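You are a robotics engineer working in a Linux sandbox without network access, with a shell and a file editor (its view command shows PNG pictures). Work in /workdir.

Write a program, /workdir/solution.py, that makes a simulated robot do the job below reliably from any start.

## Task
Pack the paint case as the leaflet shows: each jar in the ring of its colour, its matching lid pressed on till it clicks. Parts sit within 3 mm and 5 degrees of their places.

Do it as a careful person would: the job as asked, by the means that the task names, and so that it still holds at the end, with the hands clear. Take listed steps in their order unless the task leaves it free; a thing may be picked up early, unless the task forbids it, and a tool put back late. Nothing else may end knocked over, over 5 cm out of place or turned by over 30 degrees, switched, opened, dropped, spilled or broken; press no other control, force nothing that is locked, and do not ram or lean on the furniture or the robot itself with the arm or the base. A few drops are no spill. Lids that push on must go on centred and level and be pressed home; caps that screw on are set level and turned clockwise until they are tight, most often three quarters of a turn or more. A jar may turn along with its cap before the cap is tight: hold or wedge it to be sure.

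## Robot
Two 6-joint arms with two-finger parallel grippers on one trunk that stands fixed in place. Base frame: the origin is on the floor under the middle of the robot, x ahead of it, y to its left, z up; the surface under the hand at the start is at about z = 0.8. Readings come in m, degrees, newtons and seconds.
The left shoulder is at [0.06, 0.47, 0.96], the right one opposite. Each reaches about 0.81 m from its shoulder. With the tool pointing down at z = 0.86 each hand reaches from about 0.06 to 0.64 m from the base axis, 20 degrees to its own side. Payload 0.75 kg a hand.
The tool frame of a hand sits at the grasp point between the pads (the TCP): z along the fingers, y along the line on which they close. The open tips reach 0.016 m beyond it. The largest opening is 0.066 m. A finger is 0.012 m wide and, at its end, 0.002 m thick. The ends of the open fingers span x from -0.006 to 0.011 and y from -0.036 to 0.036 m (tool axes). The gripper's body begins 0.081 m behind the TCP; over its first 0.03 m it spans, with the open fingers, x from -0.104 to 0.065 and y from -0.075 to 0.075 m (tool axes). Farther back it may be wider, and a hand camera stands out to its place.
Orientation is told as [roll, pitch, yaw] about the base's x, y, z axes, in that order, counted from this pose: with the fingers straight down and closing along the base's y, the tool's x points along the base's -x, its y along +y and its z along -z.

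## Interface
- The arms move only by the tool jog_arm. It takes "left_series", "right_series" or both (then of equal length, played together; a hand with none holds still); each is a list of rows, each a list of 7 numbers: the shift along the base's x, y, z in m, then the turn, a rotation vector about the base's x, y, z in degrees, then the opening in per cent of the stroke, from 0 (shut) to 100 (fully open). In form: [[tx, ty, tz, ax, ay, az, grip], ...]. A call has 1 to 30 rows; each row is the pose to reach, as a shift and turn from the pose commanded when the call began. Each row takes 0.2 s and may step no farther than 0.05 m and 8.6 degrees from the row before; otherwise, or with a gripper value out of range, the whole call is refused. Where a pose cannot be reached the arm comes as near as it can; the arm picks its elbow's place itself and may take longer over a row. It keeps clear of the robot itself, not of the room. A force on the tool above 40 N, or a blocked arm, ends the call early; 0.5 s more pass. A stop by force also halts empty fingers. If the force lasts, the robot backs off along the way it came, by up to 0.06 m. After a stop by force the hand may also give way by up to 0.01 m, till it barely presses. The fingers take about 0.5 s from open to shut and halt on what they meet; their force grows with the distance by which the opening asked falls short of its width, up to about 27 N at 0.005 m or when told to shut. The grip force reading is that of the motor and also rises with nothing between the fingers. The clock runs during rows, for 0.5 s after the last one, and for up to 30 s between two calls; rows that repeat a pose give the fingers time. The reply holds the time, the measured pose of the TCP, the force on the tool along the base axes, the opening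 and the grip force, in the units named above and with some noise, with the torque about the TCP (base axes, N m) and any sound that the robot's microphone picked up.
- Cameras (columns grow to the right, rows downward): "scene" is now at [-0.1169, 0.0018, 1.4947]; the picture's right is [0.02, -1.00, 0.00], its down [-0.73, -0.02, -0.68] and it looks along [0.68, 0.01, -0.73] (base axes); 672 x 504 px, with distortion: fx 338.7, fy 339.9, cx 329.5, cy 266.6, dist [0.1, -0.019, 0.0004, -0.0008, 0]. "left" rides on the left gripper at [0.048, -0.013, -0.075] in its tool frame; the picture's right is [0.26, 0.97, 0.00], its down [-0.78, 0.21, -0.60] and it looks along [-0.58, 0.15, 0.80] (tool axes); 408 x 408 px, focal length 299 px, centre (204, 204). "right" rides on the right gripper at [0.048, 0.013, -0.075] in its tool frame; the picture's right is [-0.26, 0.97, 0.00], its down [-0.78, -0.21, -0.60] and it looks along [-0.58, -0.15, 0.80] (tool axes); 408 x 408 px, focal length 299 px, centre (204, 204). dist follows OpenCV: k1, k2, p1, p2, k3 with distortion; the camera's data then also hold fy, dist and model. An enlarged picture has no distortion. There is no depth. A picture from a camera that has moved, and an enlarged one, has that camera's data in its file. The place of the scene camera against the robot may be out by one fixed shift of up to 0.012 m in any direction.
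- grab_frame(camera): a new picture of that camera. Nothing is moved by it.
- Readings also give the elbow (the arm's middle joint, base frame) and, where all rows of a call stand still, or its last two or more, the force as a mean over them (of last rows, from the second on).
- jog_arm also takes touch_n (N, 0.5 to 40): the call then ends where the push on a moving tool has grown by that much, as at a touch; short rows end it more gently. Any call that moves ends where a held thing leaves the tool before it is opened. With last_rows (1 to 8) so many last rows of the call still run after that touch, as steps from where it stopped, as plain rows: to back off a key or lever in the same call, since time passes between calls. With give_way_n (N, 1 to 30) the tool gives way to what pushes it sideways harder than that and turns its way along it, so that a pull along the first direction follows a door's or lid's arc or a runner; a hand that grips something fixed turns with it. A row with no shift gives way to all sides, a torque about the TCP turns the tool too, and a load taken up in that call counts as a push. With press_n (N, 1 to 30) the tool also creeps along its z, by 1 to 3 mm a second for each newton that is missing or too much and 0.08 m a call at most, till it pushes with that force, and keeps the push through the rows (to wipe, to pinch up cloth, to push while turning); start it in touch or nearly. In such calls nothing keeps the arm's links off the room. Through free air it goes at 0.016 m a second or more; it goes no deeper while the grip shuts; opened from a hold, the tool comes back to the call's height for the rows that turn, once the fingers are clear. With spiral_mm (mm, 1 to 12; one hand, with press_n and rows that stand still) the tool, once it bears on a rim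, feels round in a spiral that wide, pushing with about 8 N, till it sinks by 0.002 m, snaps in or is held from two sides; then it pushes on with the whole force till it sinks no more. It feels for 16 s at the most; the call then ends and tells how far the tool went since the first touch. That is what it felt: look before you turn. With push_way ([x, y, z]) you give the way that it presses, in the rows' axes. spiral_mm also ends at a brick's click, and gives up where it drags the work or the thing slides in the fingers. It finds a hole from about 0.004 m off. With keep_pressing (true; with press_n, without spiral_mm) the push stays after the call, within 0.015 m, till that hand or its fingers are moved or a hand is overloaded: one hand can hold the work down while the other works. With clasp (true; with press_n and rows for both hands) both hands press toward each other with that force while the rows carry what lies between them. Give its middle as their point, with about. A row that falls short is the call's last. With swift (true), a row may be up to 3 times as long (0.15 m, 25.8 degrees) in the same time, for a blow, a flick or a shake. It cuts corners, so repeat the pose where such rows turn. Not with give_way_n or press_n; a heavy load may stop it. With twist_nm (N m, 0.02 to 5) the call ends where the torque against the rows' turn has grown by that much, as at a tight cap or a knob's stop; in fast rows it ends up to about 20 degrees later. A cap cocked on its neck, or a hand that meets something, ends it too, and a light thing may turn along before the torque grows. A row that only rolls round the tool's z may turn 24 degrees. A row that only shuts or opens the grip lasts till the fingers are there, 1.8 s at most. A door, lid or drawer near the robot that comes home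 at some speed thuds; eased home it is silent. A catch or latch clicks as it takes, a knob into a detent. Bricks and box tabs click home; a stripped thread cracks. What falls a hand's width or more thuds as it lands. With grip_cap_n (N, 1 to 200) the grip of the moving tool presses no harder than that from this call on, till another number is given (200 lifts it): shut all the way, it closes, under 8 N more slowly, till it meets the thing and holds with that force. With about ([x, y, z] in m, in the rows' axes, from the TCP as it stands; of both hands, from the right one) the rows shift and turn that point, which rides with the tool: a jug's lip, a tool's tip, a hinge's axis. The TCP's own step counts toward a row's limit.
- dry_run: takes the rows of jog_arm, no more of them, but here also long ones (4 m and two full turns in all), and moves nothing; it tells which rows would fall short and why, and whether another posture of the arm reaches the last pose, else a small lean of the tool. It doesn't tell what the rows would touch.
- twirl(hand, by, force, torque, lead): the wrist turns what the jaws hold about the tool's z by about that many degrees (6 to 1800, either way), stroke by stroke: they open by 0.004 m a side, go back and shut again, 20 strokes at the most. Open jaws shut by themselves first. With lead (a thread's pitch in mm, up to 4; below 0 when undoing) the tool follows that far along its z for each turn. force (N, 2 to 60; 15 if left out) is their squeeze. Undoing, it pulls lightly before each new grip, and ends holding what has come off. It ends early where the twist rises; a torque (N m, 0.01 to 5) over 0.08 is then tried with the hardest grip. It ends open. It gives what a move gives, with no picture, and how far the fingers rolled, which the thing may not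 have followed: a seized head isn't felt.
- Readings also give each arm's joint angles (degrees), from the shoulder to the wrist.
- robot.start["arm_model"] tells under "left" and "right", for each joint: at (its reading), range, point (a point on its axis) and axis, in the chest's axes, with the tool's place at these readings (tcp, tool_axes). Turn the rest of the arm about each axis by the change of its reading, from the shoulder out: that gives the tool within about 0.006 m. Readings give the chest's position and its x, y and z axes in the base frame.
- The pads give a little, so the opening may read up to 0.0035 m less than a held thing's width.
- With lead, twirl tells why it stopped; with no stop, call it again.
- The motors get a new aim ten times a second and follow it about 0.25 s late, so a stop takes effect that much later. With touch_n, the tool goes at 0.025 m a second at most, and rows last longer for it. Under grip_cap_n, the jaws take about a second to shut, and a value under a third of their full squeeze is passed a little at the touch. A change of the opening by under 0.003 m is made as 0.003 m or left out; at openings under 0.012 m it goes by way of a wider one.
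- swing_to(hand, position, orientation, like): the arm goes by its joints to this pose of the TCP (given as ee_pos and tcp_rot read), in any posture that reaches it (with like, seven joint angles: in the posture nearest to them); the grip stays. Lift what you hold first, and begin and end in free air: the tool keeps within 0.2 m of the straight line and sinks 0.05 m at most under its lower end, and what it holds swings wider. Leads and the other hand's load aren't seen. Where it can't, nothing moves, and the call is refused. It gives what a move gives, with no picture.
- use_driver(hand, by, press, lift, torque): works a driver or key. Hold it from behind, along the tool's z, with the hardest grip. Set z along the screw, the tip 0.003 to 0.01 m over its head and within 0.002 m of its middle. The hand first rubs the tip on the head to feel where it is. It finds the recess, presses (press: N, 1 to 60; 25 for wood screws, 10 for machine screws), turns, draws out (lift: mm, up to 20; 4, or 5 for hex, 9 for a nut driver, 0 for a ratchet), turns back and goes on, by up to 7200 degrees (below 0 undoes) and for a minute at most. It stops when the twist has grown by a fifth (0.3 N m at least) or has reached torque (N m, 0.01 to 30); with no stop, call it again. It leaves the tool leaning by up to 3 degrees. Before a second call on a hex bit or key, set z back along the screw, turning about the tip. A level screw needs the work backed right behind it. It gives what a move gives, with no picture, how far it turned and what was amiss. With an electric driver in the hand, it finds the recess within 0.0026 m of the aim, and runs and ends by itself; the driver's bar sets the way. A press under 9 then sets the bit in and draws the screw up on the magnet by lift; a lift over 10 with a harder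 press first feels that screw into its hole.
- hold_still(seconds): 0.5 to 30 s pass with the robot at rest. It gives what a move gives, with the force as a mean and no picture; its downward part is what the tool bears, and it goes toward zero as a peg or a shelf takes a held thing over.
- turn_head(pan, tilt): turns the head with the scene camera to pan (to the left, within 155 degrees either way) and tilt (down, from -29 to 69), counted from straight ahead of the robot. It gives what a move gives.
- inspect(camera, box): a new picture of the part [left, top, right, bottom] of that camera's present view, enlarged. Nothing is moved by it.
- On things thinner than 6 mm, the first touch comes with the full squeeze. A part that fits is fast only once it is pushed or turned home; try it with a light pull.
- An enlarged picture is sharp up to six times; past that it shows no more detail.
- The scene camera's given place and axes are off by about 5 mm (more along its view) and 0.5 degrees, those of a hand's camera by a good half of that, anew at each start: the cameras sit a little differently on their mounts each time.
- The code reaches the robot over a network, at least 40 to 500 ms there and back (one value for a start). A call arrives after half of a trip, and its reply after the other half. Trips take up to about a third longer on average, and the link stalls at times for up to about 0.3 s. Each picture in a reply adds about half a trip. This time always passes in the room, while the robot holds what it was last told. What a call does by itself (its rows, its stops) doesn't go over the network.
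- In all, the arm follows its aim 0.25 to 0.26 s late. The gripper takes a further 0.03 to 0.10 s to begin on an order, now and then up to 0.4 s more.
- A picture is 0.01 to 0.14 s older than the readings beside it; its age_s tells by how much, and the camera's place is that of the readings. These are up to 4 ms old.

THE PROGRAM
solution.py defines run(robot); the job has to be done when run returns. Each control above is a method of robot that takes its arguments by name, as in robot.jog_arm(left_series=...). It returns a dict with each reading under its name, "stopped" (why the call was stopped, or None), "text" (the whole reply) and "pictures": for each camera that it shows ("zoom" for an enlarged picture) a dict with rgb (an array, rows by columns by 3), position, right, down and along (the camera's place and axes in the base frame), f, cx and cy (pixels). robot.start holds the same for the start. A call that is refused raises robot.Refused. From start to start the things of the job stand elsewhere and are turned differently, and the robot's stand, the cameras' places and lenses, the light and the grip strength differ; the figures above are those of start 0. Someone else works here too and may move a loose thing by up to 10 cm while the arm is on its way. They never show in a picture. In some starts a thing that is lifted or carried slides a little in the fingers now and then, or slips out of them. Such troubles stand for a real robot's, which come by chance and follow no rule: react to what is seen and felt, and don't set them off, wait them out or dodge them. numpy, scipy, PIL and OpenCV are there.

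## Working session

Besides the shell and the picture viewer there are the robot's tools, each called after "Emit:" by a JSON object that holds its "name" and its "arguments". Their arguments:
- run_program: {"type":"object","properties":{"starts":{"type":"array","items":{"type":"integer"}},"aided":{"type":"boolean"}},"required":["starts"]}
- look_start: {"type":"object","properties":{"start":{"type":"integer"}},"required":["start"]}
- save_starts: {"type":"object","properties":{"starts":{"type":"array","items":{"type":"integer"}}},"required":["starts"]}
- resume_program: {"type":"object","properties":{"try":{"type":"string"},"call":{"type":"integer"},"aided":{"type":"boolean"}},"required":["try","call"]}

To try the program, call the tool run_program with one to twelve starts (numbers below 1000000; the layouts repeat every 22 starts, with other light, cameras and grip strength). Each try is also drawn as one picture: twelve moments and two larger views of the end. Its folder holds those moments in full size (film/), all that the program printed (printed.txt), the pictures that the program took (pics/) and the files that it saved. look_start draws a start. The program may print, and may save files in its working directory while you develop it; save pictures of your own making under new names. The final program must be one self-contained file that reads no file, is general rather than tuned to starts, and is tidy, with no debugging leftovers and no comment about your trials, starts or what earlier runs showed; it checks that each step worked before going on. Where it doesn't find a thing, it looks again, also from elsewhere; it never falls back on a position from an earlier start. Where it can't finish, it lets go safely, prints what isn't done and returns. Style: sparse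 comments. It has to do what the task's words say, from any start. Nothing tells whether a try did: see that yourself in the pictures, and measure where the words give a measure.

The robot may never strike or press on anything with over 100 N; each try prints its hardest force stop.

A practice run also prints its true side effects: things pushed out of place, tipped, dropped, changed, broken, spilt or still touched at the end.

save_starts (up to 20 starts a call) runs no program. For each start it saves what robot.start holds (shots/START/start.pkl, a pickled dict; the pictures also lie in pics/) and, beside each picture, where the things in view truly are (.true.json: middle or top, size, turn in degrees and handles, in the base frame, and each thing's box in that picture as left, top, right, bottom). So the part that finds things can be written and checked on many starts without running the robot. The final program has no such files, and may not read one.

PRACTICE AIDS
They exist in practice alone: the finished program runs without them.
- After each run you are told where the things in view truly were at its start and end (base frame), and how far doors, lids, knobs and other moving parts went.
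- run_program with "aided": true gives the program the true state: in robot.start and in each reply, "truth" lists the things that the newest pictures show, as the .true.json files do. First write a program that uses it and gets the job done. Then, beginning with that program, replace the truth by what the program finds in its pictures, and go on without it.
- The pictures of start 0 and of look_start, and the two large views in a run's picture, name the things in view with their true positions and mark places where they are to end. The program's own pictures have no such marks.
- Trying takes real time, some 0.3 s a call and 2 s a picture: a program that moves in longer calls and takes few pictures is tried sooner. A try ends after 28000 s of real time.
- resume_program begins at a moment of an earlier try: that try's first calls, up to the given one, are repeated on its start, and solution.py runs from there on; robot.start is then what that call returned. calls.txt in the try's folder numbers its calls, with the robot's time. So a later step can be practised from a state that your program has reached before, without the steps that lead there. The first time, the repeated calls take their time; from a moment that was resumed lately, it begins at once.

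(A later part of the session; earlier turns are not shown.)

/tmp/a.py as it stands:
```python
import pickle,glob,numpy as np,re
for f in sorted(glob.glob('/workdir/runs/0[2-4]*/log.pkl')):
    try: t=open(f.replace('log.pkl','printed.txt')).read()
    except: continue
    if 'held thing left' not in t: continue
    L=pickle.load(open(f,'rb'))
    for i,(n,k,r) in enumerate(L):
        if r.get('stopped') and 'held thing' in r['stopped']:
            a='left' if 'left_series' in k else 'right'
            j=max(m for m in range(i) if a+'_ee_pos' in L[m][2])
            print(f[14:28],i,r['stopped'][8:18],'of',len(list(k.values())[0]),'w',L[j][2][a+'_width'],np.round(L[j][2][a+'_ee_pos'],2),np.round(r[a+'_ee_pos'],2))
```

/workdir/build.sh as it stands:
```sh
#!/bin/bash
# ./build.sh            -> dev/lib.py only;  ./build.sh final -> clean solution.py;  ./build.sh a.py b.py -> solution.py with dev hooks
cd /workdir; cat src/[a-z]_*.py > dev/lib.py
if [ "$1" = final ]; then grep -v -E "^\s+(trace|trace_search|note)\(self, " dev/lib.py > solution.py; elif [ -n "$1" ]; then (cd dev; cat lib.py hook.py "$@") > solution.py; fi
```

```bash
cd /workdir && cat src/f_arm.py; python3 dev/mp.py 061_start2073 677-723
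```

```text
# ---------------------------------------------------------------- arms

DOWN = np.diag([-1.0, 1.0, -1.0])
RANGES = np.array([(-175, 175), (-104, 70), (2, 178), (-175, 175), (-105, 126), (-175, 175)]) * DEG
UPPER, FORE, WRIST = np.hypot(.06, .3), .3, .1997
CROOK = np.arctan2(.06, .3)
STRETCH = .597
OPEN = .066
STIFFNESS = np.array([43, 265, 227, 22, 37, 10])
FLEX = spread(.4 * MM, .2 * DEG)


def pointing(yaw, lean=0.0):
    return rz(yaw) @ ry(-lean) @ DOWN


def chain(side, q):
    """The frames of the six joints and the tool's."""
    steps = ((rz(side * q[0]), (.06, -.47 * side, .96)), (ry(q[1]), (0, 0, 0)), (ry(q[2]), (.06, 0, .3)),
             (rz(side * q[3]), (0, 0, FORE)), (ry(q[4]), (0, 0, 0)), (rz(side * q[5]), (0, 0, 0)),
             (None, (0, 0, WRIST)))
    return list(itertools.accumulate((pose(*step) for step in steps), np.matmul))


def solve(side, T):
    """Joint angles for tool poses, elbow up and wrist bent down, and the span from shoulder to wrist."""
    R = T[..., :3, :3]
    x, y, h = np.moveaxis(T[..., :3, 3] - WRIST * R[..., 2] - (.06, -.47 * side, .96), -1, 0)
    waist, span = np.arctan2(y, x), np.sqrt(x ** 2 + y ** 2 + h ** 2)
    reach = np.minimum(span, STRETCH + .006)
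    bend = np.arccos(np.clip((reach ** 2 - UPPER ** 2 - FORE ** 2) / (2 * UPPER * FORE), -1, 1))
    upper = np.arccos(np.clip(h / reach, -1, 1)) - np.arctan2(FORE * np.sin(bend), UPPER + FORE * np.cos(bend))
    cw, sw, cp, sp = np.cos(waist), np.sin(waist), np.cos(upper + bend), np.sin(upper + bend)
    back = np.stack([cw * cp, sw * cp, -sp, -sw, cw, 0 * cw, cw * sp, sw * sp, cp], -1).reshape(R.shape)
    M = back @ R
    return np.stack([side * waist, upper - CROOK, bend + CROOK, side * np.arctan2(M[..., 1, 2], M[..., 0, 2]),
                     np.arccos(np.clip(M[..., 2, 2], -1, 1)), side * np.arctan2(M[..., 2, 1], -M[..., 2, 0])], -1), span


class Arm:
    """One arm. Joint angles are as read; poses are where the tool is believed truly to be."""

    def __init__(self, robot, name, belief, base):
        self.robot, self.name, self.belief, self.base = robot, name, belief, base
        self.side = -1 if name == 'left' else 1
        self.errors = Part(belief, np.eye(4), spread(1.5 * DEG, 1.5 * DEG))
        self.flex = Part(belief, np.eye(4), FLEX)
        self.q, self.width, self.grip = None, OPEN, OPEN
        self.load, self.hold, self.tries, self.clicked = None, None, 0, False
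        self.read(robot.start)
        mount = inv(chain(self.side, self.q)[-1]) @ camera_pose(robot.start['pictures'][name])
        self.mount = Part(belief, mount, spread(np.array([2, 2, 4]) * MM, .3 * DEG))
        self.band = np.array([.07, .75, .35, .15, .14, .05]) * DEG
        self.slack, self.aim = np.zeros(6), self.q

    def read(self, reply):
        roll, pitch, yaw = np.array(reply[self.name + '_tcp_rot']) * DEG
        self.width = reply[self.name + '_width']
        self.clicked |= any(sound in reply.get('text', '') for sound in ('snap', 'click'))
        self.note(pose(rz(yaw) @ ry(pitch) @ rx(roll) @ DOWN, reply[self.name + '_ee_pos']))

    def note(self, reading):
        q = solve(self.side, reading)[0]
        if self.q is not None:
            moved = np.linalg.norm(q - self.q) / DEG
            keep = np.exp(-moved / 40)
            self.flex.value = twist(untwist(self.flex.value) * keep)
            self.flex.fade(keep, FLEX * (1 - keep ** 2))
            self.errors.loosen(.008 * DEG * moved ** .5, .008 * DEG * moved ** .5)
        self.q = q

    def links(self, q):
        return [self.base.value @ F for F in chain(self.side, q + untwist(self.errors.value))]

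    def at(self, q):
        return self.links(q)[-1] @ self.flex.value

    @property
    def pose(self):
        return self.at(self.q)

    def frame(self):
        *joints, T = self.links(self.q)
        J = self.base.after(self.belief.origin())[1]
        axes = np.array([F[:3, 1] if i in (1, 2, 4) else F[:3, 2] * self.side for i, F in enumerate(joints)])
        J[:, self.errors.span] = np.c_[np.cross([F[:3, 3] for F in joints], axes), axes].T
        return self.flex.after((T, J))

    def solve(self, T):
        q, span = solve(self.side, inv(self.base.value) @ T @ inv(self.flex.value))
        return q - untwist(self.errors.value), span

    def line(self, A, B, step):
        n = int(np.ceil(max(gap(A, B)[0] / step, gap(A, B)[1] / (200 * step), 1)))
        return list(self.solve(np.array([between(A, B, (k + 1) / n) for k in range(n)]))[0])

    def jog(self, aims):
        """Commands joint angles, a row each; returns the reply of the last call made."""
        reply = None
        for first in range(0, len(aims), 30):
            start, rows = chain(self.side, self.aim)[-1], []
            for q in aims[first:first + 30]:
                T = chain(self.side, q)[-1]
                rows.append(np.r_[T[:3, 3] - start[:3, 3], rotvec(T[:3, :3] @ start[:3, :3].T) / DEG,
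                                  np.clip(100 * self.grip / OPEN, 0, 100)].tolist())
            reply = self.robot.jog_arm(**{self.name + '_series': rows})
            self.aim = q
            self.read(reply)
            if reply['stopped']:
                self.anchor(0 * self.slack)
                break
        return reply

    def anchor(self, slack):
        self.slack, self.aim = slack, self.q + slack

    def follow(self, path, free=True):
        """Leads the joints along a path, each ahead by its friction. In free air, a miss is put down to the aim."""
        aims, last, before = [], self.aim - self.slack, self.aim
        gain = .6 + .4 * ramp(np.linalg.norm(path[-1] - last), 0, 20 * DEG)
        for q in path:
            self.slack = np.clip(self.slack + 8 * (q - last), -self.band, self.band)
            shift, turn = gap(*(chain(self.side, a)[-1] for a in (before, q + self.slack)))
            n = int(np.ceil(max(shift / .042, turn / (7.5 * DEG), 1)))
            aims += [before + (q + self.slack - before) * (k + 1) / n for k in range(n)]
            last, before = q, aims[-1]
        reply = self.jog(aims)
        if reply['stopped']:
            raise Trouble(f'the {self.name} arm was stopped: {reply["stopped"]}')
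        if free:
            self.aim = self.aim + gain * (self.q + self.slack - self.aim)

    def straight(self, T, step=10 * MM, free=True):
        self.follow(self.line(self.at(self.aim - self.slack), T, step), free)

    def run_up(self, T, way, length):
        """A path to a pose along a way, which draws back first so that each joint arrives from a known side."""
        start = shifted(T, -way * length)
        first, q = self.solve(start)[0], self.solve(T)[0]
        sign = np.where(q - first + [0, .1 * DEG, 0, 0, 0, 0] < 0, -1, 1)
        back = first - sign * np.array([.3, .25, .3, .6, .6, .6]) * DEG
        return [back, back, first] + self.line(start, T, max(2.5 * MM, length / 6))

    def give(self, force):
        """How far the joints' aims must lead for the tool to press straight down with this force."""
        J = self.frame()[1][:, self.errors.span]
        torque = -force * (J[:3] + np.cross(J[3:].T, carry(self.pose, PINCH)).T)[2]
        return torque / STIFFNESS + np.clip(4 * torque / STIFFNESS, -self.band, self.band)

    def squeeze(self, width):
        self.grip = np.clip(width, 0, OPEN)
        self.jog([self.aim] * 2)

    def grips(self, width):
        """Shuts the fingers on a thing of this width and tells if they have met one."""
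        self.squeeze(width - 10 * MM)
        return abs(self.width + 1.2 * MM - width) <= 3 * MM

    def screens(self, own):
        """The shapes by which the arm hides things, from its own camera or from another."""
        links, T = self.links(self.q), self.pose
        bones = [pose(aligning(UP, unit(links[i + 1][:3, 3] - links[i][:3, 3])), links[i][:3, 3]) for i in (1, 2)]
        return [(finger_shape(self.width), T, -.8 * MM)] + (
            [] if own else [(HAND_SHAPE, T, -3 * MM)] + [(LINK_SHAPE, B, 0) for B in bones])
```

View /tmp/m.jpg

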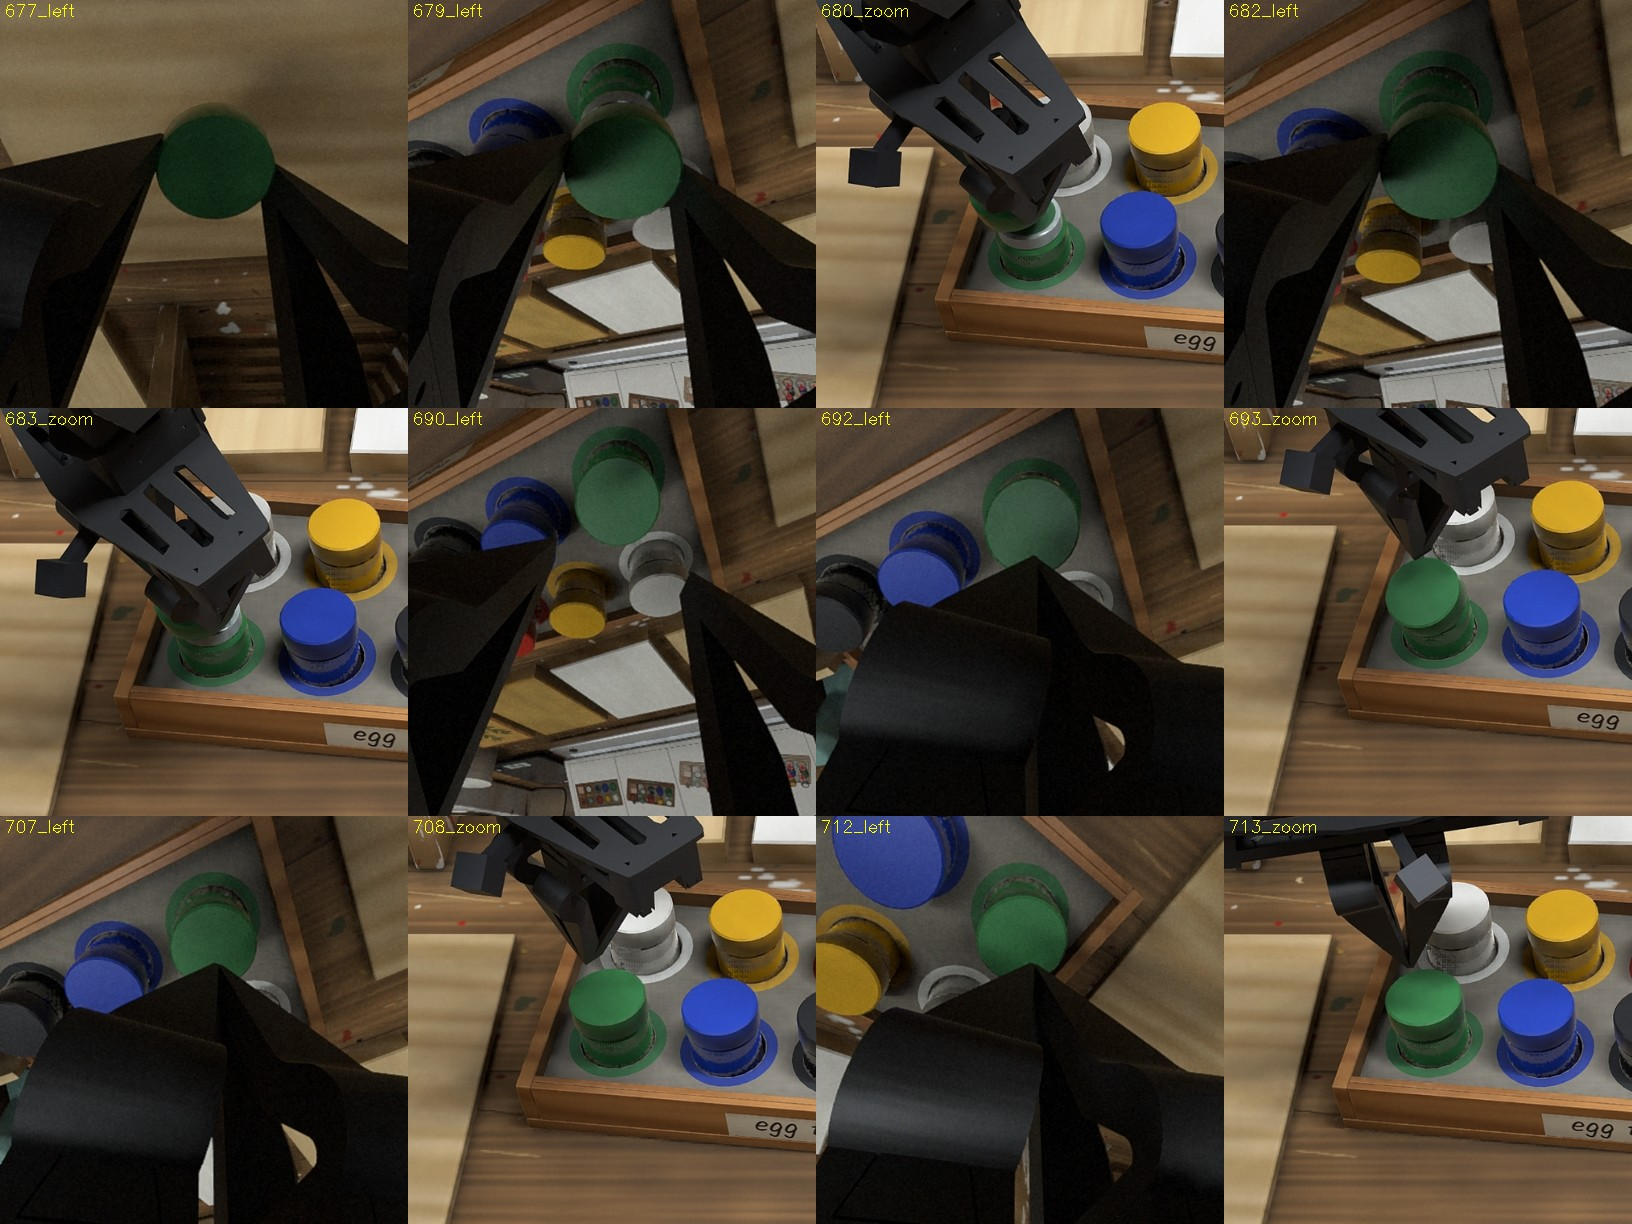

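```bash
cd /workdir && ./build.sh final && python3 dev/unused.py; diff solution.py keep/final_061.py; cp solution.py keep/final_062.py; rm -rf keep/src_062; cp -r src keep/src_062
```

```text
unused def run
stored never loaded set()
undefined set()
long [] lines 2386
1531,1532c1531
<             roll = 7 if thing.name == 'muller' else 2  # its knob is round
<             return grip_doubt(thing.value, [3, .25, 4], [roll, 9, 2])
---
>             return grip_doubt(thing.value, [3, .25, 4], [2, 9, 2])
1535,1536d1533
<         if thing.kind == 'tool' and thing.upright and thing.holder is self.case:
<             return spread(np.array([4, 4, .2]) * MM, 6 * DEG)
```

Emit:
{"name": "run_program", "arguments": {"starts": [2080,2081,2082,2083,2084,2085,2086,2087,2088,2089,2090,2091]}}

```text
start 2080: the program ran to its end; ended at 918 s after 628 calls; force stops 0; side effects: none; picture: runs/063_start2080/film.png
truly, at the start (base frame, m): beech paint case middle [0.396, -0.039, 0.817], turned -78.0 degrees; white pigment jar middle [0.375, 0.339, 0.831], turned -91.0 degrees; yellow pigment jar middle [0.444, 0.266, 0.831], turned -91.0 degrees; red pigment jar middle [0.455, 0.441, 0.831], turned 172.0 degrees; green pigment jar middle [0.46, 0.178, 0.831], turned 133.0 degrees; blue pigment jar middle [0.362, 0.431, 0.831], turned 67.0 degrees; black pigment jar middle [0.445, 0.338, 0.831], turned -91.0 degrees; pale divider middle [0.414, -0.326, 0.828], turned -88.0 degrees; dark divider middle [0.464, -0.324, 0.828], turned -88.0 degrees; teal stone muller middle [0.393, -0.48, 0.844], turned -33.0 degrees; brown binder bottle middle [0.333, -0.278, 0.851], turned -88.0 degrees; white mixing cup middle [0.316, -0.481, 0.836], turned 114.0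 degrees; pink brush soap middle [0.312, -0.388, 0.837], turned 177.0 degrees; white jar lid middle [0.307, 0.413, 0.814], turned -91.0 degrees; yellow jar lid middle [0.265, 0.286, 0.812], turned -13.0 degrees; red jar lid middle [0.353, 0.213, 0.814], turned 16.0 degrees
truly, at the end (base frame, m): beech paint case middle [0.396, -0.039, 0.817], turned -78.0 degrees; white pigment jar middle [0.402, 0.086, 0.832], turned -119.0 degrees; yellow pigment jar middle [0.414, 0.029, 0.832], turned -119.0 degrees; red pigment jar middle [0.426, -0.028, 0.832], turned 164.0 degrees; green pigment jar middle [0.339, 0.072, 0.832], turned 115.0 degrees; blue pigment jar middle [0.351, 0.016, 0.832], turned 19.0 degrees; black pigment jar middle [0.363, -0.041, 0.832], turned -89.0 degrees; pale divider middle [0.415, -0.13, 0.829], turned -78.0 degrees; dark divider middle [0.415, -0.13, 0.829], turned -168.0 degrees; teal stone muller middle [0.442, -0.092, 0.845], turned -60.0 degrees; brown binder bottle middle [0.457, -0.153, 0.852], turned -86.0 degrees; white mixing cup middle [0.375, -0.107, 0.837], turned 176.0 degrees; pink brush soap middle [0.387, -0.167, 0.838], turned -78.0 degrees; white jar lid middle [0.402, 0.086, 0.852], turned -139.0 degrees; yellow jar lid middle [0.414, 0.029, 0.852], turned 41.0 degrees; red jar lid middle [0.426, -0.028, 0.852], turned 87.0 degrees
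The case is packed.

start 2081: the program ran to its end; ended at 1474 s after 757 calls; force stops 0; side effects: none; picture: runs/063_start2081/film.png
truly, at the start (base frame, m): beech paint case middle [0.456, -0.047, 0.817], turned -88.0 degrees; white pigment jar middle [0.466, 0.356, 0.831], turned -112.0 degrees; yellow pigment jar middle [0.618, 0.301, 0.818], turned -86.0 degrees; red pigment jar middle [0.537, 0.437, 0.831], turned 33.0 degrees; green pigment jar middle [0.606, 0.198, 0.818], turned -92.0 degrees; blue pigment jar middle [0.462, 0.434, 0.831], turned -2.0 degrees; black pigment jar middle [0.531, 0.351, 0.831], turned -79.0 degrees; pale divider middle [0.5, -0.325, 0.828], turned -90.0 degrees; dark divider middle [0.55, -0.325, 0.828], turned -90.0 degrees; teal stone muller middle [0.533, -0.5, 0.841], turned -141.0 degrees; brown binder bottle middle [0.398, -0.348, 0.851], turned -134.0 degrees; white mixing cup middle [0.351, -0.464, 0.832], turned -126.0 degrees; pink brush soap middle [0.351, -0.279, 0.834], turned 103.0 degrees; white jar lid middle [0.391, 0.449, 0.813], turned 133.0 degrees; yellow jar lid middle [0.39, 0.28, 0.814], turned -173.0 degrees; red jar lid middle [0.47, 0.19, 0.814], turned -90.0 degrees
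truly, at the end (base frame, m): beech paint case middle [0.456, -0.047, 0.817], turned -88.0 degrees; white pigment jar middle [0.483, 0.074, 0.832], turned -131.0 degrees; yellow pigment jar middle [0.485, 0.016, 0.832], turned -99.0 degrees; red pigment jar middle [0.488, -0.042, 0.832], turned -57.0 degrees; green pigment jar middle [0.42, 0.071, 0.832], turned -109.0 degrees; blue pigment jar middle [0.422, 0.014, 0.832], turned -60.0 degrees; black pigment jar middle [0.424, -0.044, 0.832], turned -96.0 degrees; pale divider middle [0.459, -0.14, 0.829], turned -88.0 degrees; dark divider middle [0.459, -0.14, 0.829], turned -178.0 degrees; teal stone muller middle [0.494, -0.109, 0.845], turned -17.0 degrees; brown binder bottle middle [0.496, -0.17, 0.852], turned -101.0 degrees; white mixing cup middle [0.423, -0.111, 0.837], turned -44.0 degrees; pink brush soap middle [0.425, -0.173, 0.838], turned -178.0 degrees; white jar lid middle [0.483, 0.074, 0.852], turned 6.0 degrees; yellow jar lid middle [0.485, 0.016, 0.852], turned -91.0 degrees; red jar lid middle [0.488, -0.042, 0.852], turned -152.0 degrees
the left arm was stopped: stopped in row 8 (left hand): the held thing left the tool; the commanded pose is now the measured one
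The case is packed.

start 2082: the program ran to its end; ended at 902 s after 591 calls; force stops 0; side effects: none; picture: runs/063_start2082/film.png
truly, at the start (base frame, m): beech paint case middle [0.369, -0.138, 0.817], turned -92.0 degrees; white pigment jar middle [0.398, 0.234, 0.831], turned -95.0 degrees; yellow pigment jar middle [0.461, 0.157, 0.831], turned -95.0 degrees; red pigment jar middle [0.475, 0.316, 0.831], turned 171.0 degrees; green pigment jar middle [0.459, 0.068, 0.831], turned -144.0 degrees; blue pigment jar middle [0.404, 0.306, 0.831], turned -95.0 degrees; black pigment jar middle [0.461, 0.255, 0.831], turned -77.0 degrees; pale divider middle [0.407, -0.434, 0.828], turned -93.0 degrees; dark divider middle [0.457, -0.436, 0.828], turned -93.0 degrees; teal stone muller middle [0.458, -0.58, 0.844], turned -145.0 degrees; brown binder bottle middle [0.349, -0.398, 0.851], turned 61.0 degrees; white mixing cup middle [0.384, -0.541, 0.836], turned 59.0 degrees; pink brush soap middle [0.295, -0.498, 0.837], turned 152.0 degrees; white jar lid middle [0.334, 0.312, 0.814], turned -95.0 degrees; yellow jar lid middle [0.322, 0.169, 0.814], turned -95.0 degrees; red jar lid middle [0.39, 0.104, 0.814], turned -98.0 degrees
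truly, at the end (base frame, m): beech paint case middle [0.369, -0.138, 0.817], turned -92.0 degrees; white pigment jar middle [0.404, -0.019, 0.832], turned -116.0 degrees; yellow pigment jar middle [0.403, -0.077, 0.832], turned -136.0 degrees; red pigment jar middle [0.401, -0.136, 0.832], turned 171.0 degrees; green pigment jar middle [0.341, -0.017, 0.832], turned -165.0 degrees; blue pigment jar middle [0.339, -0.075, 0.832], turned -117.0 degrees; black pigment jar middle [0.337, -0.132, 0.832], turned -148.0 degrees; pale divider middle [0.365, -0.231, 0.829], turned -92.0 degrees; dark divider middle [0.365, -0.231, 0.829], turned 178.0 degrees; teal stone muller middle [0.402, -0.201, 0.845], turned -96.0 degrees; brown binder bottle middle [0.399, -0.263, 0.852], turned 79.0 degrees; white mixing cup middle [0.331, -0.2, 0.837], turned 129.0 degrees; pink brush soap middle [0.33, -0.26, 0.838], turned -92.0 degrees; white jar lid middle [0.404, -0.019, 0.852], turned -26.0 degrees; yellow jar lid middle [0.403, -0.077, 0.852], turned -23.0 degrees; red jar lid middle [0.401, -0.136, 0.852], turned -115.0 degrees
The case is packed.

start 2083: the program ran to its end; ended at 1204 s after 756 calls; force stops 0; side effects: none; picture: runs/063_start2083/film.png
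truly, at the start (base frame, m): beech paint case middle [0.53, 0.06, 0.817], turned -90.0 degrees; white pigment jar middle [0.52, 0.434, 0.831], turned -90.0 degrees; yellow pigment jar middle [0.59, 0.362, 0.831], turned -90.0 degrees; red pigment jar middle [0.611, 0.52, 0.831], turned 60.0 degrees; green pigment jar middle [0.59, 0.29, 0.831], turned -90.0 degrees; blue pigment jar middle [0.503, 0.527, 0.831], turned 89.0 degrees; black pigment jar middle [0.572, 0.421, 0.831], turned -79.0 degrees; pale divider middle [0.555, -0.224, 0.828], turned -89.0 degrees; dark divider middle [0.605, -0.223, 0.828], turned -89.0 degrees; teal stone muller middle [0.536, -0.402, 0.84], turned -6.0 degrees; brown binder bottle middle [0.44, -0.14, 0.851], turned 10.0 degrees; white mixing cup middle [0.458, -0.373, 0.836], turned 89.0 degrees; pink brush soap middle [0.452, -0.253, 0.837], turned 118.0 degrees; white jar lid middle [0.45, 0.506, 0.814], turned -90.0 degrees; yellow jar lid middle [0.422, 0.36, 0.814], turned 57.0 degrees; red jar lid middle [0.521, 0.26, 0.814], turned 1.0 degrees
truly, at the end (base frame, m): beech paint case middle [0.53, 0.06, 0.817], turned -90.0 degrees; white pigment jar middle [0.561, 0.18, 0.832], turned -121.0 degrees; yellow pigment jar middle [0.562, 0.122, 0.832], turned -81.0 degrees; red pigment jar middle [0.562, 0.064, 0.832], turned 17.0 degrees; green pigment jar middle [0.498, 0.18, 0.832], turned -112.0 degrees; blue pigment jar middle [0.498, 0.122, 0.832], turned 39.0 degrees; black pigment jar middle [0.498, 0.065, 0.832], turned -120.0 degrees; pale divider middle [0.53, -0.034, 0.829], turned -90.0 degrees; dark divider middle [0.529, -0.033, 0.829], turned -180.0 degrees; teal stone muller middle [0.563, -0.003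, 0.845], turned 113.0 degrees; brown binder bottle middle [0.567, -0.064, 0.852], turned -20.0 degrees; white mixing cup middle [0.495, -0.001, 0.837], turned 158.0 degrees; pink brush soap middle [0.495, -0.065, 0.838], turned 180.0 degrees; white jar lid middle [0.561, 0.18, 0.852], turned -60.0 degrees; yellow jar lid middle [0.562, 0.122, 0.852], turned 135.0 degrees; red jar lid middle [0.562, 0.064, 0.852], turned 7.0 degrees
the left arm was stopped: stopped in row 5 (left hand): the held thing left the tool; the commanded pose is now the measured one
The case is packed.

start 2084: the program ran to its end; ended at 946 s after 640 calls; force stops 0; side effects: none; picture: runs/063_start2084/film.png
truly, at the start (base frame, m): beech paint case middle [0.342, -0.076, 0.817], turned -91.0 degrees; white pigment jar middle [0.387, 0.311, 0.831], turned 149.0 degrees; yellow pigment jar middle [0.46, 0.231, 0.831], turned -79.0 degrees; red pigment jar middle [0.504, 0.385, 0.827], turned -49.0 degrees; green pigment jar middle [0.43, 0.149, 0.831], turned -94.0 degrees; blue pigment jar middle [0.39, 0.388, 0.831], turned 52.0 degrees; black pigment jar middle [0.44, 0.293, 0.831], turned -94.0 degrees; pale divider middle [0.4, -0.375, 0.828], turned -90.0 degrees; dark divider middle [0.45, -0.375, 0.828], turned -90.0 degrees; teal stone muller middle [0.462, -0.493, 0.844], turned 55.0 degrees; brown binder bottle middle [0.383, -0.52, 0.851], turned -82.0 degrees; white mixing cup middle [0.249, -0.337, 0.832], turned -70.0 degrees; pink brush soap middle [0.268, -0.456, 0.837], turned -24.0 degrees; white jar lid middle [0.268, 0.373, 0.813], turned -10.0 degrees; yellow jar lid middle [0.277, 0.245, 0.814], turned -105.0 degrees; red jar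 lid middle [0.36, 0.154, 0.814], turned -94.0 degrees
truly, at the end (base frame, m): beech paint case middle [0.342, -0.076, 0.817], turned -91.0 degrees; white pigment jar middle [0.376, 0.043, 0.832], turned 125.0 degrees; yellow pigment jar middle [0.375, -0.014, 0.832], turned -110.0 degrees; red pigment jar middle [0.374, -0.073, 0.832], turned -155.0 degrees; green pigment jar middle [0.312, 0.045, 0.832], turned -105.0 degrees; blue pigment jar middle [0.312, -0.013, 0.832], turned 22.0 degrees; black pigment jar middle [0.31, -0.072, 0.832], turned -114.0 degrees; pale divider middle [0.34, -0.17, 0.829], turned -91.0 degrees; dark divider middle [0.34, -0.169, 0.829], turned 179.0 degrees; teal stone muller middle [0.374, -0.139, 0.845], turned 104.0 degrees; brown binder bottle middle [0.375, -0.201, 0.852], turned -33.0 degrees; white mixing cup middle [0.306, -0.138, 0.837], turned -11.0 degrees; pink brush soap middle [0.304, -0.2, 0.838], turned 89.0 degrees; white jar lid middle [0.376, 0.043, 0.852], turned -155.0 degrees; yellow jar lid middle [0.375, -0.014, 0.852], turned -56.0 degrees; red jar lid middle [0.374, -0.073, 0.852], turned -15.0 degrees
The case is packed.

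start 2085: the program ran to its end; ended at 1042 s after 634 calls; force stops 0; side effects: none; picture: runs/063_start2085/film.png
truly, at the start (base frame, m): beech paint case middle [0.407, 0.055, 0.817], turned -89.0 degrees; white pigment jar middle [0.369, 0.458, 0.831], turned 115.0 degrees; yellow pigment jar middle [0.441, 0.368, 0.831], turned -93.0 degrees; red pigment jar middle [0.456, 0.531, 0.831], turned -179.0 degrees; green pigment jar middle [0.504, 0.272, 0.818], turned -95.0 degrees; blue pigment jar middle [0.387, 0.531, 0.831], turned -166.0 degrees; black pigment jar middle [0.429, 0.434, 0.831], turned 58.0 degrees; pale divider middle [0.408, -0.227, 0.828], turned -97.0 degrees; dark divider middle [0.457, -0.233, 0.828], turned -97.0 degrees; teal stone muller middle [0.436, -0.391, 0.844], turned 6.0 degrees; brown binder bottle middle [0.369, -0.154, 0.851], turned 113.0 degrees; white mixing cup middle [0.331, -0.361, 0.836], turned -36.0 degrees; pink brush soap middle [0.343, -0.26, 0.837], turned 115.0 degrees; white jar lid middle [0.289, 0.519, 0.814], turned -35.0 degrees; yellow jar lid middle [0.262, 0.37, 0.813], turned 131.0 degrees; red jar lid middle [0.381, 0.27, 0.814], turned -15.0 degrees
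truly, at the end (base frame, m): beech paint case middle [0.407, 0.055, 0.817], turned -89.0 degrees; white pigment jar middle [0.436, 0.176, 0.832], turned 65.0 degrees; yellow pigment jar middle [0.438, 0.118, 0.832], turned -121.0 degrees; red pigment jar middle [0.439, 0.061, 0.832], turned 122.0 degrees; green pigment jar middle [0.372, 0.175, 0.832], turned 156.0 degrees; blue pigment jar middle [0.374, 0.117, 0.832], turned 136.0 degrees; black pigment jar middle [0.374, 0.059, 0.832], turned -31.0 degrees; pale divider middle [0.409, -0.038, 0.829], turned -89.0 degrees; dark divider middle [0.408, -0.038, 0.829], turned -179.0 degrees; teal stone muller middle [0.442, -0.006, 0.845], turned 77.0 degrees; brown binder bottle middle [0.444, -0.067, 0.852], turned 124.0 degrees; white mixing cup middle [0.373, -0.008, 0.837], turned 6.0 degrees; pink brush soap middle [0.373, -0.07, 0.838], turned -179.0 degrees; white jar lid middle [0.436, 0.176, 0.852], turned -95.0 degrees; yellow jar lid middle [0.438, 0.118, 0.852], turned 169.0 degrees; red jar lid middle [0.439, 0.061, 0.852], turned -44.0 degrees
The case is packed.

start 2086: the program ran to its end; ended at 1062 s after 654 calls; force stops 0; side effects: none; picture: runs/063_start2086/film.png
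truly, at the start (base frame, m): beech paint case middle [0.378, -0.008, 0.817], turned -81.0 degrees; white pigment jar middle [0.37, 0.384, 0.831], turned -90.0 degrees; yellow pigment jar middle [0.44, 0.312, 0.831], turned -90.0 degrees; red pigment jar middle [0.44, 0.456, 0.831], turned -90.0 degrees; green pigment jar middle [0.455, 0.238, 0.831], turned 154.0 degrees; blue pigment jar middle [0.37, 0.456, 0.831], turned -90.0 degrees; black pigment jar middle [0.457, 0.375, 0.831], turned -173.0 degrees; pale divider middle [0.417, -0.297, 0.828], turned -94.0 degrees; dark divider middle [0.466, -0.3, 0.828], turned -94.0 degrees; teal stone muller middle [0.388, -0.425, 0.844], turned -80.0 degrees; brown binder bottle middle [0.363, -0.226, 0.851], turned -18.0 degrees; white mixing cup middle [0.293, -0.376, 0.836], turned -167.0 degrees; pink brush soap middle [0.27, -0.299, 0.834], turned 169.0 degrees; white jar lid middle [0.308, 0.463, 0.814], turned -125.0 degrees; yellow jar lid middle [0.256, 0.312, 0.811], turned 157.0 degrees; red jar lid middle [0.378, 0.2, 0.814], turned -97.0 degrees
truly, at the end (base frame, m): beech paint case middle [0.378, -0.008, 0.817], turned -81.0 degrees; white pigment jar middle [0.389, 0.115, 0.832], turned -120.0 degrees; yellow pigment jar middle [0.399, 0.059, 0.832], turned -121.0 degrees; red pigment jar middle [0.408, 0.001, 0.832], turned -171.0 degrees; green pigment jar middle [0.327, 0.105, 0.832], turned 144.0 degrees; blue pigment jar middle [0.337, 0.048, 0.832], turned -141.0 degrees; black pigment jar middle [0.345, -0.01, 0.832], turned 137.0 degrees; pale divider middle [0.393, -0.101, 0.829], turned -81.0 degrees; dark divider middle [0.393, -0.101, 0.829], turned -171.0 degrees; teal stone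 muller middle [0.422, -0.065, 0.845], turned -31.0 degrees; brown binder bottle middle [0.433, -0.125, 0.852], turned -10.0 degrees; white mixing cup middle [0.353, -0.075, 0.837], turned -118.0 degrees; pink brush soap middle [0.363, -0.136, 0.838], turned -81.0 degrees; white jar lid middle [0.389, 0.115, 0.852], turned -167.0 degrees; yellow jar lid middle [0.399, 0.059, 0.852], turned -153.0 degrees; red jar lid middle [0.408, 0.001, 0.852], turned -55.0 degrees
The case is packed.

start 2087: the program ran to its end; ended at 1789 s after 951 calls; force stops 0; side effects: none; picture: runs/063_start2087/film.png
truly, at the start (base frame, m): beech paint case middle [0.533, -0.096, 0.817], turned -89.0 degrees; white pigment jar middle [0.47, 0.284, 0.831], turned -90.0 degrees; yellow pigment jar middle [0.54, 0.212, 0.831], turned -90.0 degrees; red pigment jar middle [0.557, 0.379, 0.831], turned -116.0 degrees; green pigment jar middle [0.546, 0.108, 0.831], turned 119.0 degrees; blue pigment jar middle [0.47, 0.356, 0.831], turned -90.0 degrees; black pigment jar middle [0.611, 0.322, 0.818], turned 94.0 degrees; pale divider middle [0.506, -0.376, 0.828], turned -84.0 degrees; dark divider middle [0.556, -0.371, 0.828], turned -84.0 degrees; teal stone muller middle [0.511, -0.488, 0.844], turned -118.0 degrees; brown binder bottle middle [0.408, -0.317, 0.851], turned -26.0 degrees; white mixing cup middle [0.423, -0.528, 0.836], turned -102.0 degrees; pink brush soap middle [0.415, -0.407, 0.837], turned 21.0 degrees; white jar lid middle [0.397, 0.378, 0.814], turned -85.0 degrees; yellow jar lid middle [0.363, 0.201, 0.813], turned -73.0 degrees; red jar lid middle [0.47, 0.14, 0.814], turned -90.0 degrees
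truly, at the end (base frame, m): beech paint case middle [0.531, -0.095, 0.817], turned -89.0 degrees; white pigment jar middle [0.56, 0.026, 0.832], turned -56.0 degrees; yellow pigment jar middle [0.562, -0.033, 0.832], turned -149.0 degrees; red pigment jar middle [0.563, -0.091, 0.832], turned -97.0 degrees; green pigment jar middle [0.497, 0.025, 0.832], turned 103.0 degrees; blue pigment jar middle [0.498, -0.034, 0.832], turned -87.0 degrees; black pigment jar middle [0.499, -0.091, 0.832], turned 92.0 degrees; pale divider middle [0.533, -0.188, 0.829], turned -89.0 degrees; dark divider middle [0.533, -0.188, 0.829], turned -179.0 degrees; teal stone muller middle [0.567, -0.157, 0.845], turned -86.0 degrees; brown binder bottle middle [0.568, -0.218, 0.852], turned -5.0 degrees; white mixing cup middle [0.497, -0.157, 0.837], turned -150.0 degrees; pink brush soap middle [0.499, -0.219, 0.838], turned 91.0 degrees; white jar lid middle [0.56, 0.026, 0.852], turned 7.0 degrees; yellow jar lid middle [0.562, -0.033, 0.852], turned 49.0 degrees; red jar lid middle [0.563, -0.091, 0.852], turned -116.0 degrees
the red jar is not where it was
the yellow jar is caught on the way down
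the black jar has to be taken in another way
the blue lid is caught on the way down
the blue lid has to be taken in another way
the blue lid does not go in
The case is packed.

start 2088: the program ran to its end; ended at 985 s after 622 calls; force stops 0; side effects: none; picture: runs/063_start2088/film.png
truly, at the start (base frame, m): beech paint case middle [0.35, -0.101, 0.817], turned -89.0 degrees; white pigment jar middle [0.374, 0.295, 0.831], turned -86.0 degrees; yellow pigment jar middle [0.45, 0.229, 0.831], turned -86.0 degrees; red pigment jar middle [0.461, 0.382, 0.831], turned -174.0 degrees; green pigment jar middle [0.472, 0.128, 0.831], turned 91.0 degrees; blue pigment jar middle [0.384, 0.381, 0.831], turned 18.0 degrees; black pigment jar middle [0.471, 0.289, 0.831], turned 133.0 degrees; pale divider middle [0.419, -0.393, 0.828], turned -91.0 degrees; dark divider middle [0.469, -0.395, 0.828], turned -91.0 degrees; teal stone muller middle [0.287, -0.443, 0.844], turned -106.0 degrees; brown binder bottle middle [0.308, -0.311, 0.851], turned 40.0 degrees; white mixing cup middle [0.286, -0.533, 0.836], turned 3.0 degrees; pink brush soap middle [0.371, -0.443, 0.837], turned -172.0 degrees; white jar lid middle [0.299, 0.362, 0.814], turned -86.0 degrees; yellow jar lid middle [0.302, 0.195, 0.814], turned -76.0 degrees; red jar lid middle [0.386, 0.152, 0.814], turned -86.0 degrees
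truly, at the end (base frame, m): beech paint case middle [0.35, -0.101, 0.817], turned -89.0 degrees; white pigment jar middle [0.379, 0.02, 0.832], turned -107.0 degrees; yellow pigment jar middle [0.381, -0.038, 0.832], turned -114.0 degrees; red pigment jar middle [0.382, -0.096, 0.832], turned 88.0 degrees; green pigment jar middle [0.316, 0.019, 0.832], turned 54.0 degrees; blue pigment jar middle [0.317, -0.039, 0.832], turned -21.0 degrees; black pigment jar middle [0.318, -0.097, 0.832], turned 55.0 degrees; pale divider middle [0.352, -0.194, 0.829], turned 91.0 degrees; dark divider middle [0.351, -0.194, 0.829], turned -179.0 degrees; teal stone muller middle [0.385, -0.162, 0.845], turned -75.0 degrees; brown binder bottle middle [0.388, -0.223, 0.852], turned 51.0 degrees; white mixing cup middle [0.316, -0.163, 0.837], turned 75.0 degrees; pink brush soap middle [0.317, -0.225, 0.838], turned -89.0 degrees; white jar lid middle [0.379, 0.02, 0.852], turned -35.0 degrees; yellow jar lid middle [0.381, -0.038, 0.852], turned 7.0 degrees; red jar lid middle [0.382, -0.096, 0.852], turned -137.0 degrees
the green lid has to be taken in another way
The case is packed.

start 2089: the program ran to its end; ended at 989 s after 658 calls; force stops 0; side effects: none; picture: runs/063_start2089/film.png
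truly, at the start (base frame, m): beech paint case middle [0.396, 0.06, 0.817], turned -89.0 degrees; white pigment jar middle [0.366, 0.313, 0.831], turned -95.0 degrees; yellow pigment jar middle [0.439, 0.36, 0.831], turned -25.0 degrees; red pigment jar middle [0.455, 0.495, 0.831], turned -44.0 degrees; green pigment jar middle [0.42, 0.288, 0.831], turned -86.0 degrees; blue pigment jar middle [0.393, 0.53, 0.831], turned 77.0 degrees; black pigment jar middle [0.444, 0.416, 0.831], turned -176.0 degrees; pale divider middle [0.392, -0.241, 0.828], turned -88.0 degrees; dark divider middle [0.442, -0.24, 0.828], turned -88.0 degrees; teal stone muller middle [0.39, -0.367, 0.844], turned 86.0 degrees; brown binder bottle middle [0.328, -0.213, 0.851], turned -31.0 degrees; white mixing cup middle [0.315, -0.364, 0.836], turned -88.0 degrees; pink brush soap middle [0.248, -0.348, 0.834], turned -87.0 degrees; white jar lid middle [0.327, 0.554, 0.812], turned 100.0 degrees; yellow jar lid middle [0.299, 0.366, 0.814], turned -102.0 degrees; red jar lid middle [0.356, 0.257, 0.814], turned -89.0 degrees
truly, at the end (base frame, m): beech paint case middle [0.396, 0.06, 0.817], turned -89.0 degrees; white pigment jar middle [0.426, 0.18, 0.832], turned -124.0 degrees; yellow pigment jar middle [0.427, 0.122, 0.832], turned -12.0 degrees; red pigment jar middle [0.428, 0.065, 0.832], turned -173.0 degrees; green pigment jar middle [0.361, 0.179, 0.832], turned -115.0 degrees; blue pigment jar middle [0.363, 0.122, 0.832], turned 16.0 degrees; black pigment jar middle [0.364, 0.064, 0.832], turned 135.0 degrees; pale divider middle [0.398, -0.033, 0.829], turned -89.0 degrees; dark divider middle [0.397, -0.034, 0.829], turned -179.0 degrees; teal stone muller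 middle [0.432, -0.003, 0.845], turned 127.0 degrees; brown binder bottle middle [0.434, -0.063, 0.852], turned -20.0 degrees; white mixing cup middle [0.362, -0.002, 0.837], turned -58.0 degrees; pink brush soap middle [0.363, -0.066, 0.838], turned 91.0 degrees; white jar lid middle [0.426, 0.18, 0.852], turned -25.0 degrees; yellow jar lid middle [0.427, 0.122, 0.852], turned -132.0 degrees; red jar lid middle [0.428, 0.065, 0.852], turned -28.0 degrees
The case is packed.

start 2090: the program ran to its end; ended at 1024 s after 638 calls; force stops 0; side effects: none; picture: runs/063_start2090/film.png
truly, at the start (base frame, m): beech paint case middle [0.47, -0.001, 0.817], turned -96.0 degrees; white pigment jar middle [0.47, 0.384, 0.831], turned -90.0 degrees; yellow pigment jar middle [0.57, 0.323, 0.831], turned -31.0 degrees; red pigment jar middle [0.54, 0.456, 0.831], turned -90.0 degrees; green pigment jar middle [0.603, 0.256, 0.826], turned 166.0 degrees; blue pigment jar middle [0.481, 0.487, 0.831], turned 134.0 degrees; black pigment jar middle [0.526, 0.388, 0.831], turned 139.0 degrees; pale divider middle [0.5, -0.275, 0.828], turned -90.0 degrees; dark divider middle [0.55, -0.275, 0.828], turned -90.0 degrees; teal stone muller middle [0.522, -0.451, 0.841], turned 79.0 degrees; brown binder bottle middle [0.37, -0.243, 0.851], turned -89.0 degrees; white mixing cup middle [0.454, -0.394, 0.836], turned 92.0 degrees; pink brush soap middle [0.459, -0.274, 0.837], turned 171.0 degrees; white jar lid middle [0.395, 0.502, 0.812], turned 68.0 degrees; yellow jar lid middle [0.392, 0.363, 0.814], turned 127.0 degrees; red jar lid middle [0.47, 0.24, 0.814], turned -90.0 degrees
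truly, at the end (base frame, m): beech paint case middle [0.47, -0.001, 0.817], turned -96.0 degrees; white pigment jar middle [0.514, 0.116, 0.832], turned -126.0 degrees; yellow pigment jar middle [0.507, 0.058, 0.832], turned -56.0 degrees; red pigment jar middle [0.502, 0.001, 0.832], turned -176.0 degrees; green pigment jar middle [0.45, 0.122, 0.832], turned 62.0 degrees; blue pigment jar middle [0.444, 0.065, 0.832], turned 89.0 degrees; black pigment jar middle [0.439, 0.007, 0.832], turned 94.0 degrees; pale divider middle [0.46, -0.093, 0.829], turned -96.0 degrees; dark divider middle [0.46, -0.093, 0.829], turned 174.0 degrees; teal stone muller middle [0.498, -0.065, 0.845], turned 173.0 degrees; brown binder bottle middle [0.492, -0.127, 0.852], turned -85.0 degrees; white mixing cup middle [0.43, -0.059, 0.837], turned 125.0 degrees; pink brush soap middle [0.421, -0.12, 0.838], turned -96.0 degrees; white jar lid middle [0.514, 0.116, 0.852], turned -53.0 degrees; yellow jar lid middle [0.507, 0.058, 0.852], turned 54.0 degrees; red jar lid middle [0.502, 0.001, 0.852], turned -148.0 degrees
The case is packed.

start 2091: the program ran to its end; ended at 1055 s after 585 calls; force stops 0; side effects: none; picture: runs/063_start2091/film.png
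truly, at the start (base frame, m): beech paint case middle [0.421, 0.057, 0.817], turned -94.0 degrees; white pigment jar middle [0.411, 0.435, 0.831], turned -87.0 degrees; yellow pigment jar middle [0.503, 0.333, 0.831], turned -81.0 degrees; red pigment jar middle [0.506, 0.522, 0.831], turned -4.0 degrees; green pigment jar middle [0.54, 0.268, 0.827], turned 81.0 degrees; blue pigment jar middle [0.407, 0.507, 0.831], turned -87.0 degrees; black pigment jar middle [0.475, 0.418, 0.831], turned 8.0 degrees; pale divider middle [0.45, -0.225, 0.828], turned -90.0 degrees; dark divider middle [0.5, -0.225, 0.828], turned -90.0 degrees; teal stone muller middle [0.509, -0.402, 0.84], turned -107.0 degrees; brown binder bottle middle [0.328, -0.218, 0.851], turned -87.0 degrees; white mixing cup middle [0.351, -0.356, 0.836], turned 56.0 degrees; pink brush soap middle [0.385, -0.243, 0.837], turned 1.0 degrees; white jar lid middle [0.316, 0.504, 0.814], turned 3.0 degrees; yellow jar lid middle [0.345, 0.359, 0.814], turned -87.0 degrees; red jar lid middle [0.419, 0.291, 0.814], turned -87.0 degrees
truly, at the end (base frame, m): beech paint case middle [0.421, 0.057, 0.817], turned -94.0 degrees; white pigment jar middle [0.461, 0.175, 0.832], turned -131.0 degrees; yellow pigment jar middle [0.458, 0.116, 0.832], turned -106.0 degrees; red pigment jar middle [0.453, 0.059, 0.832], turned -57.0 degrees; green pigment jar middle [0.397, 0.179, 0.832], turned 34.0 degrees; blue pigment jar middle [0.393, 0.121, 0.832], turned -142.0 degrees; black pigment jar middle [0.389, 0.064, 0.832], turned -45.0 degrees; pale divider middle [0.414, -0.036, 0.829], turned -94.0 degrees; dark divider middle [0.414, -0.036, 0.829], turned 176.0 degrees; teal stone muller middle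 [0.451, -0.008, 0.845], turned 40.0 degrees; brown binder bottle middle [0.447, -0.07, 0.852], turned -90.0 degrees; white mixing cup middle [0.382, -0.002, 0.837], turned 92.0 degrees; pink brush soap middle [0.376, -0.064, 0.838], turned 86.0 degrees; white jar lid middle [0.461, 0.175, 0.852], turned -42.0 degrees; yellow jar lid middle [0.458, 0.116, 0.852], turned -111.0 degrees; red jar lid middle [0.453, 0.059, 0.852], turned -130.0 degrees
The case is packed.
```

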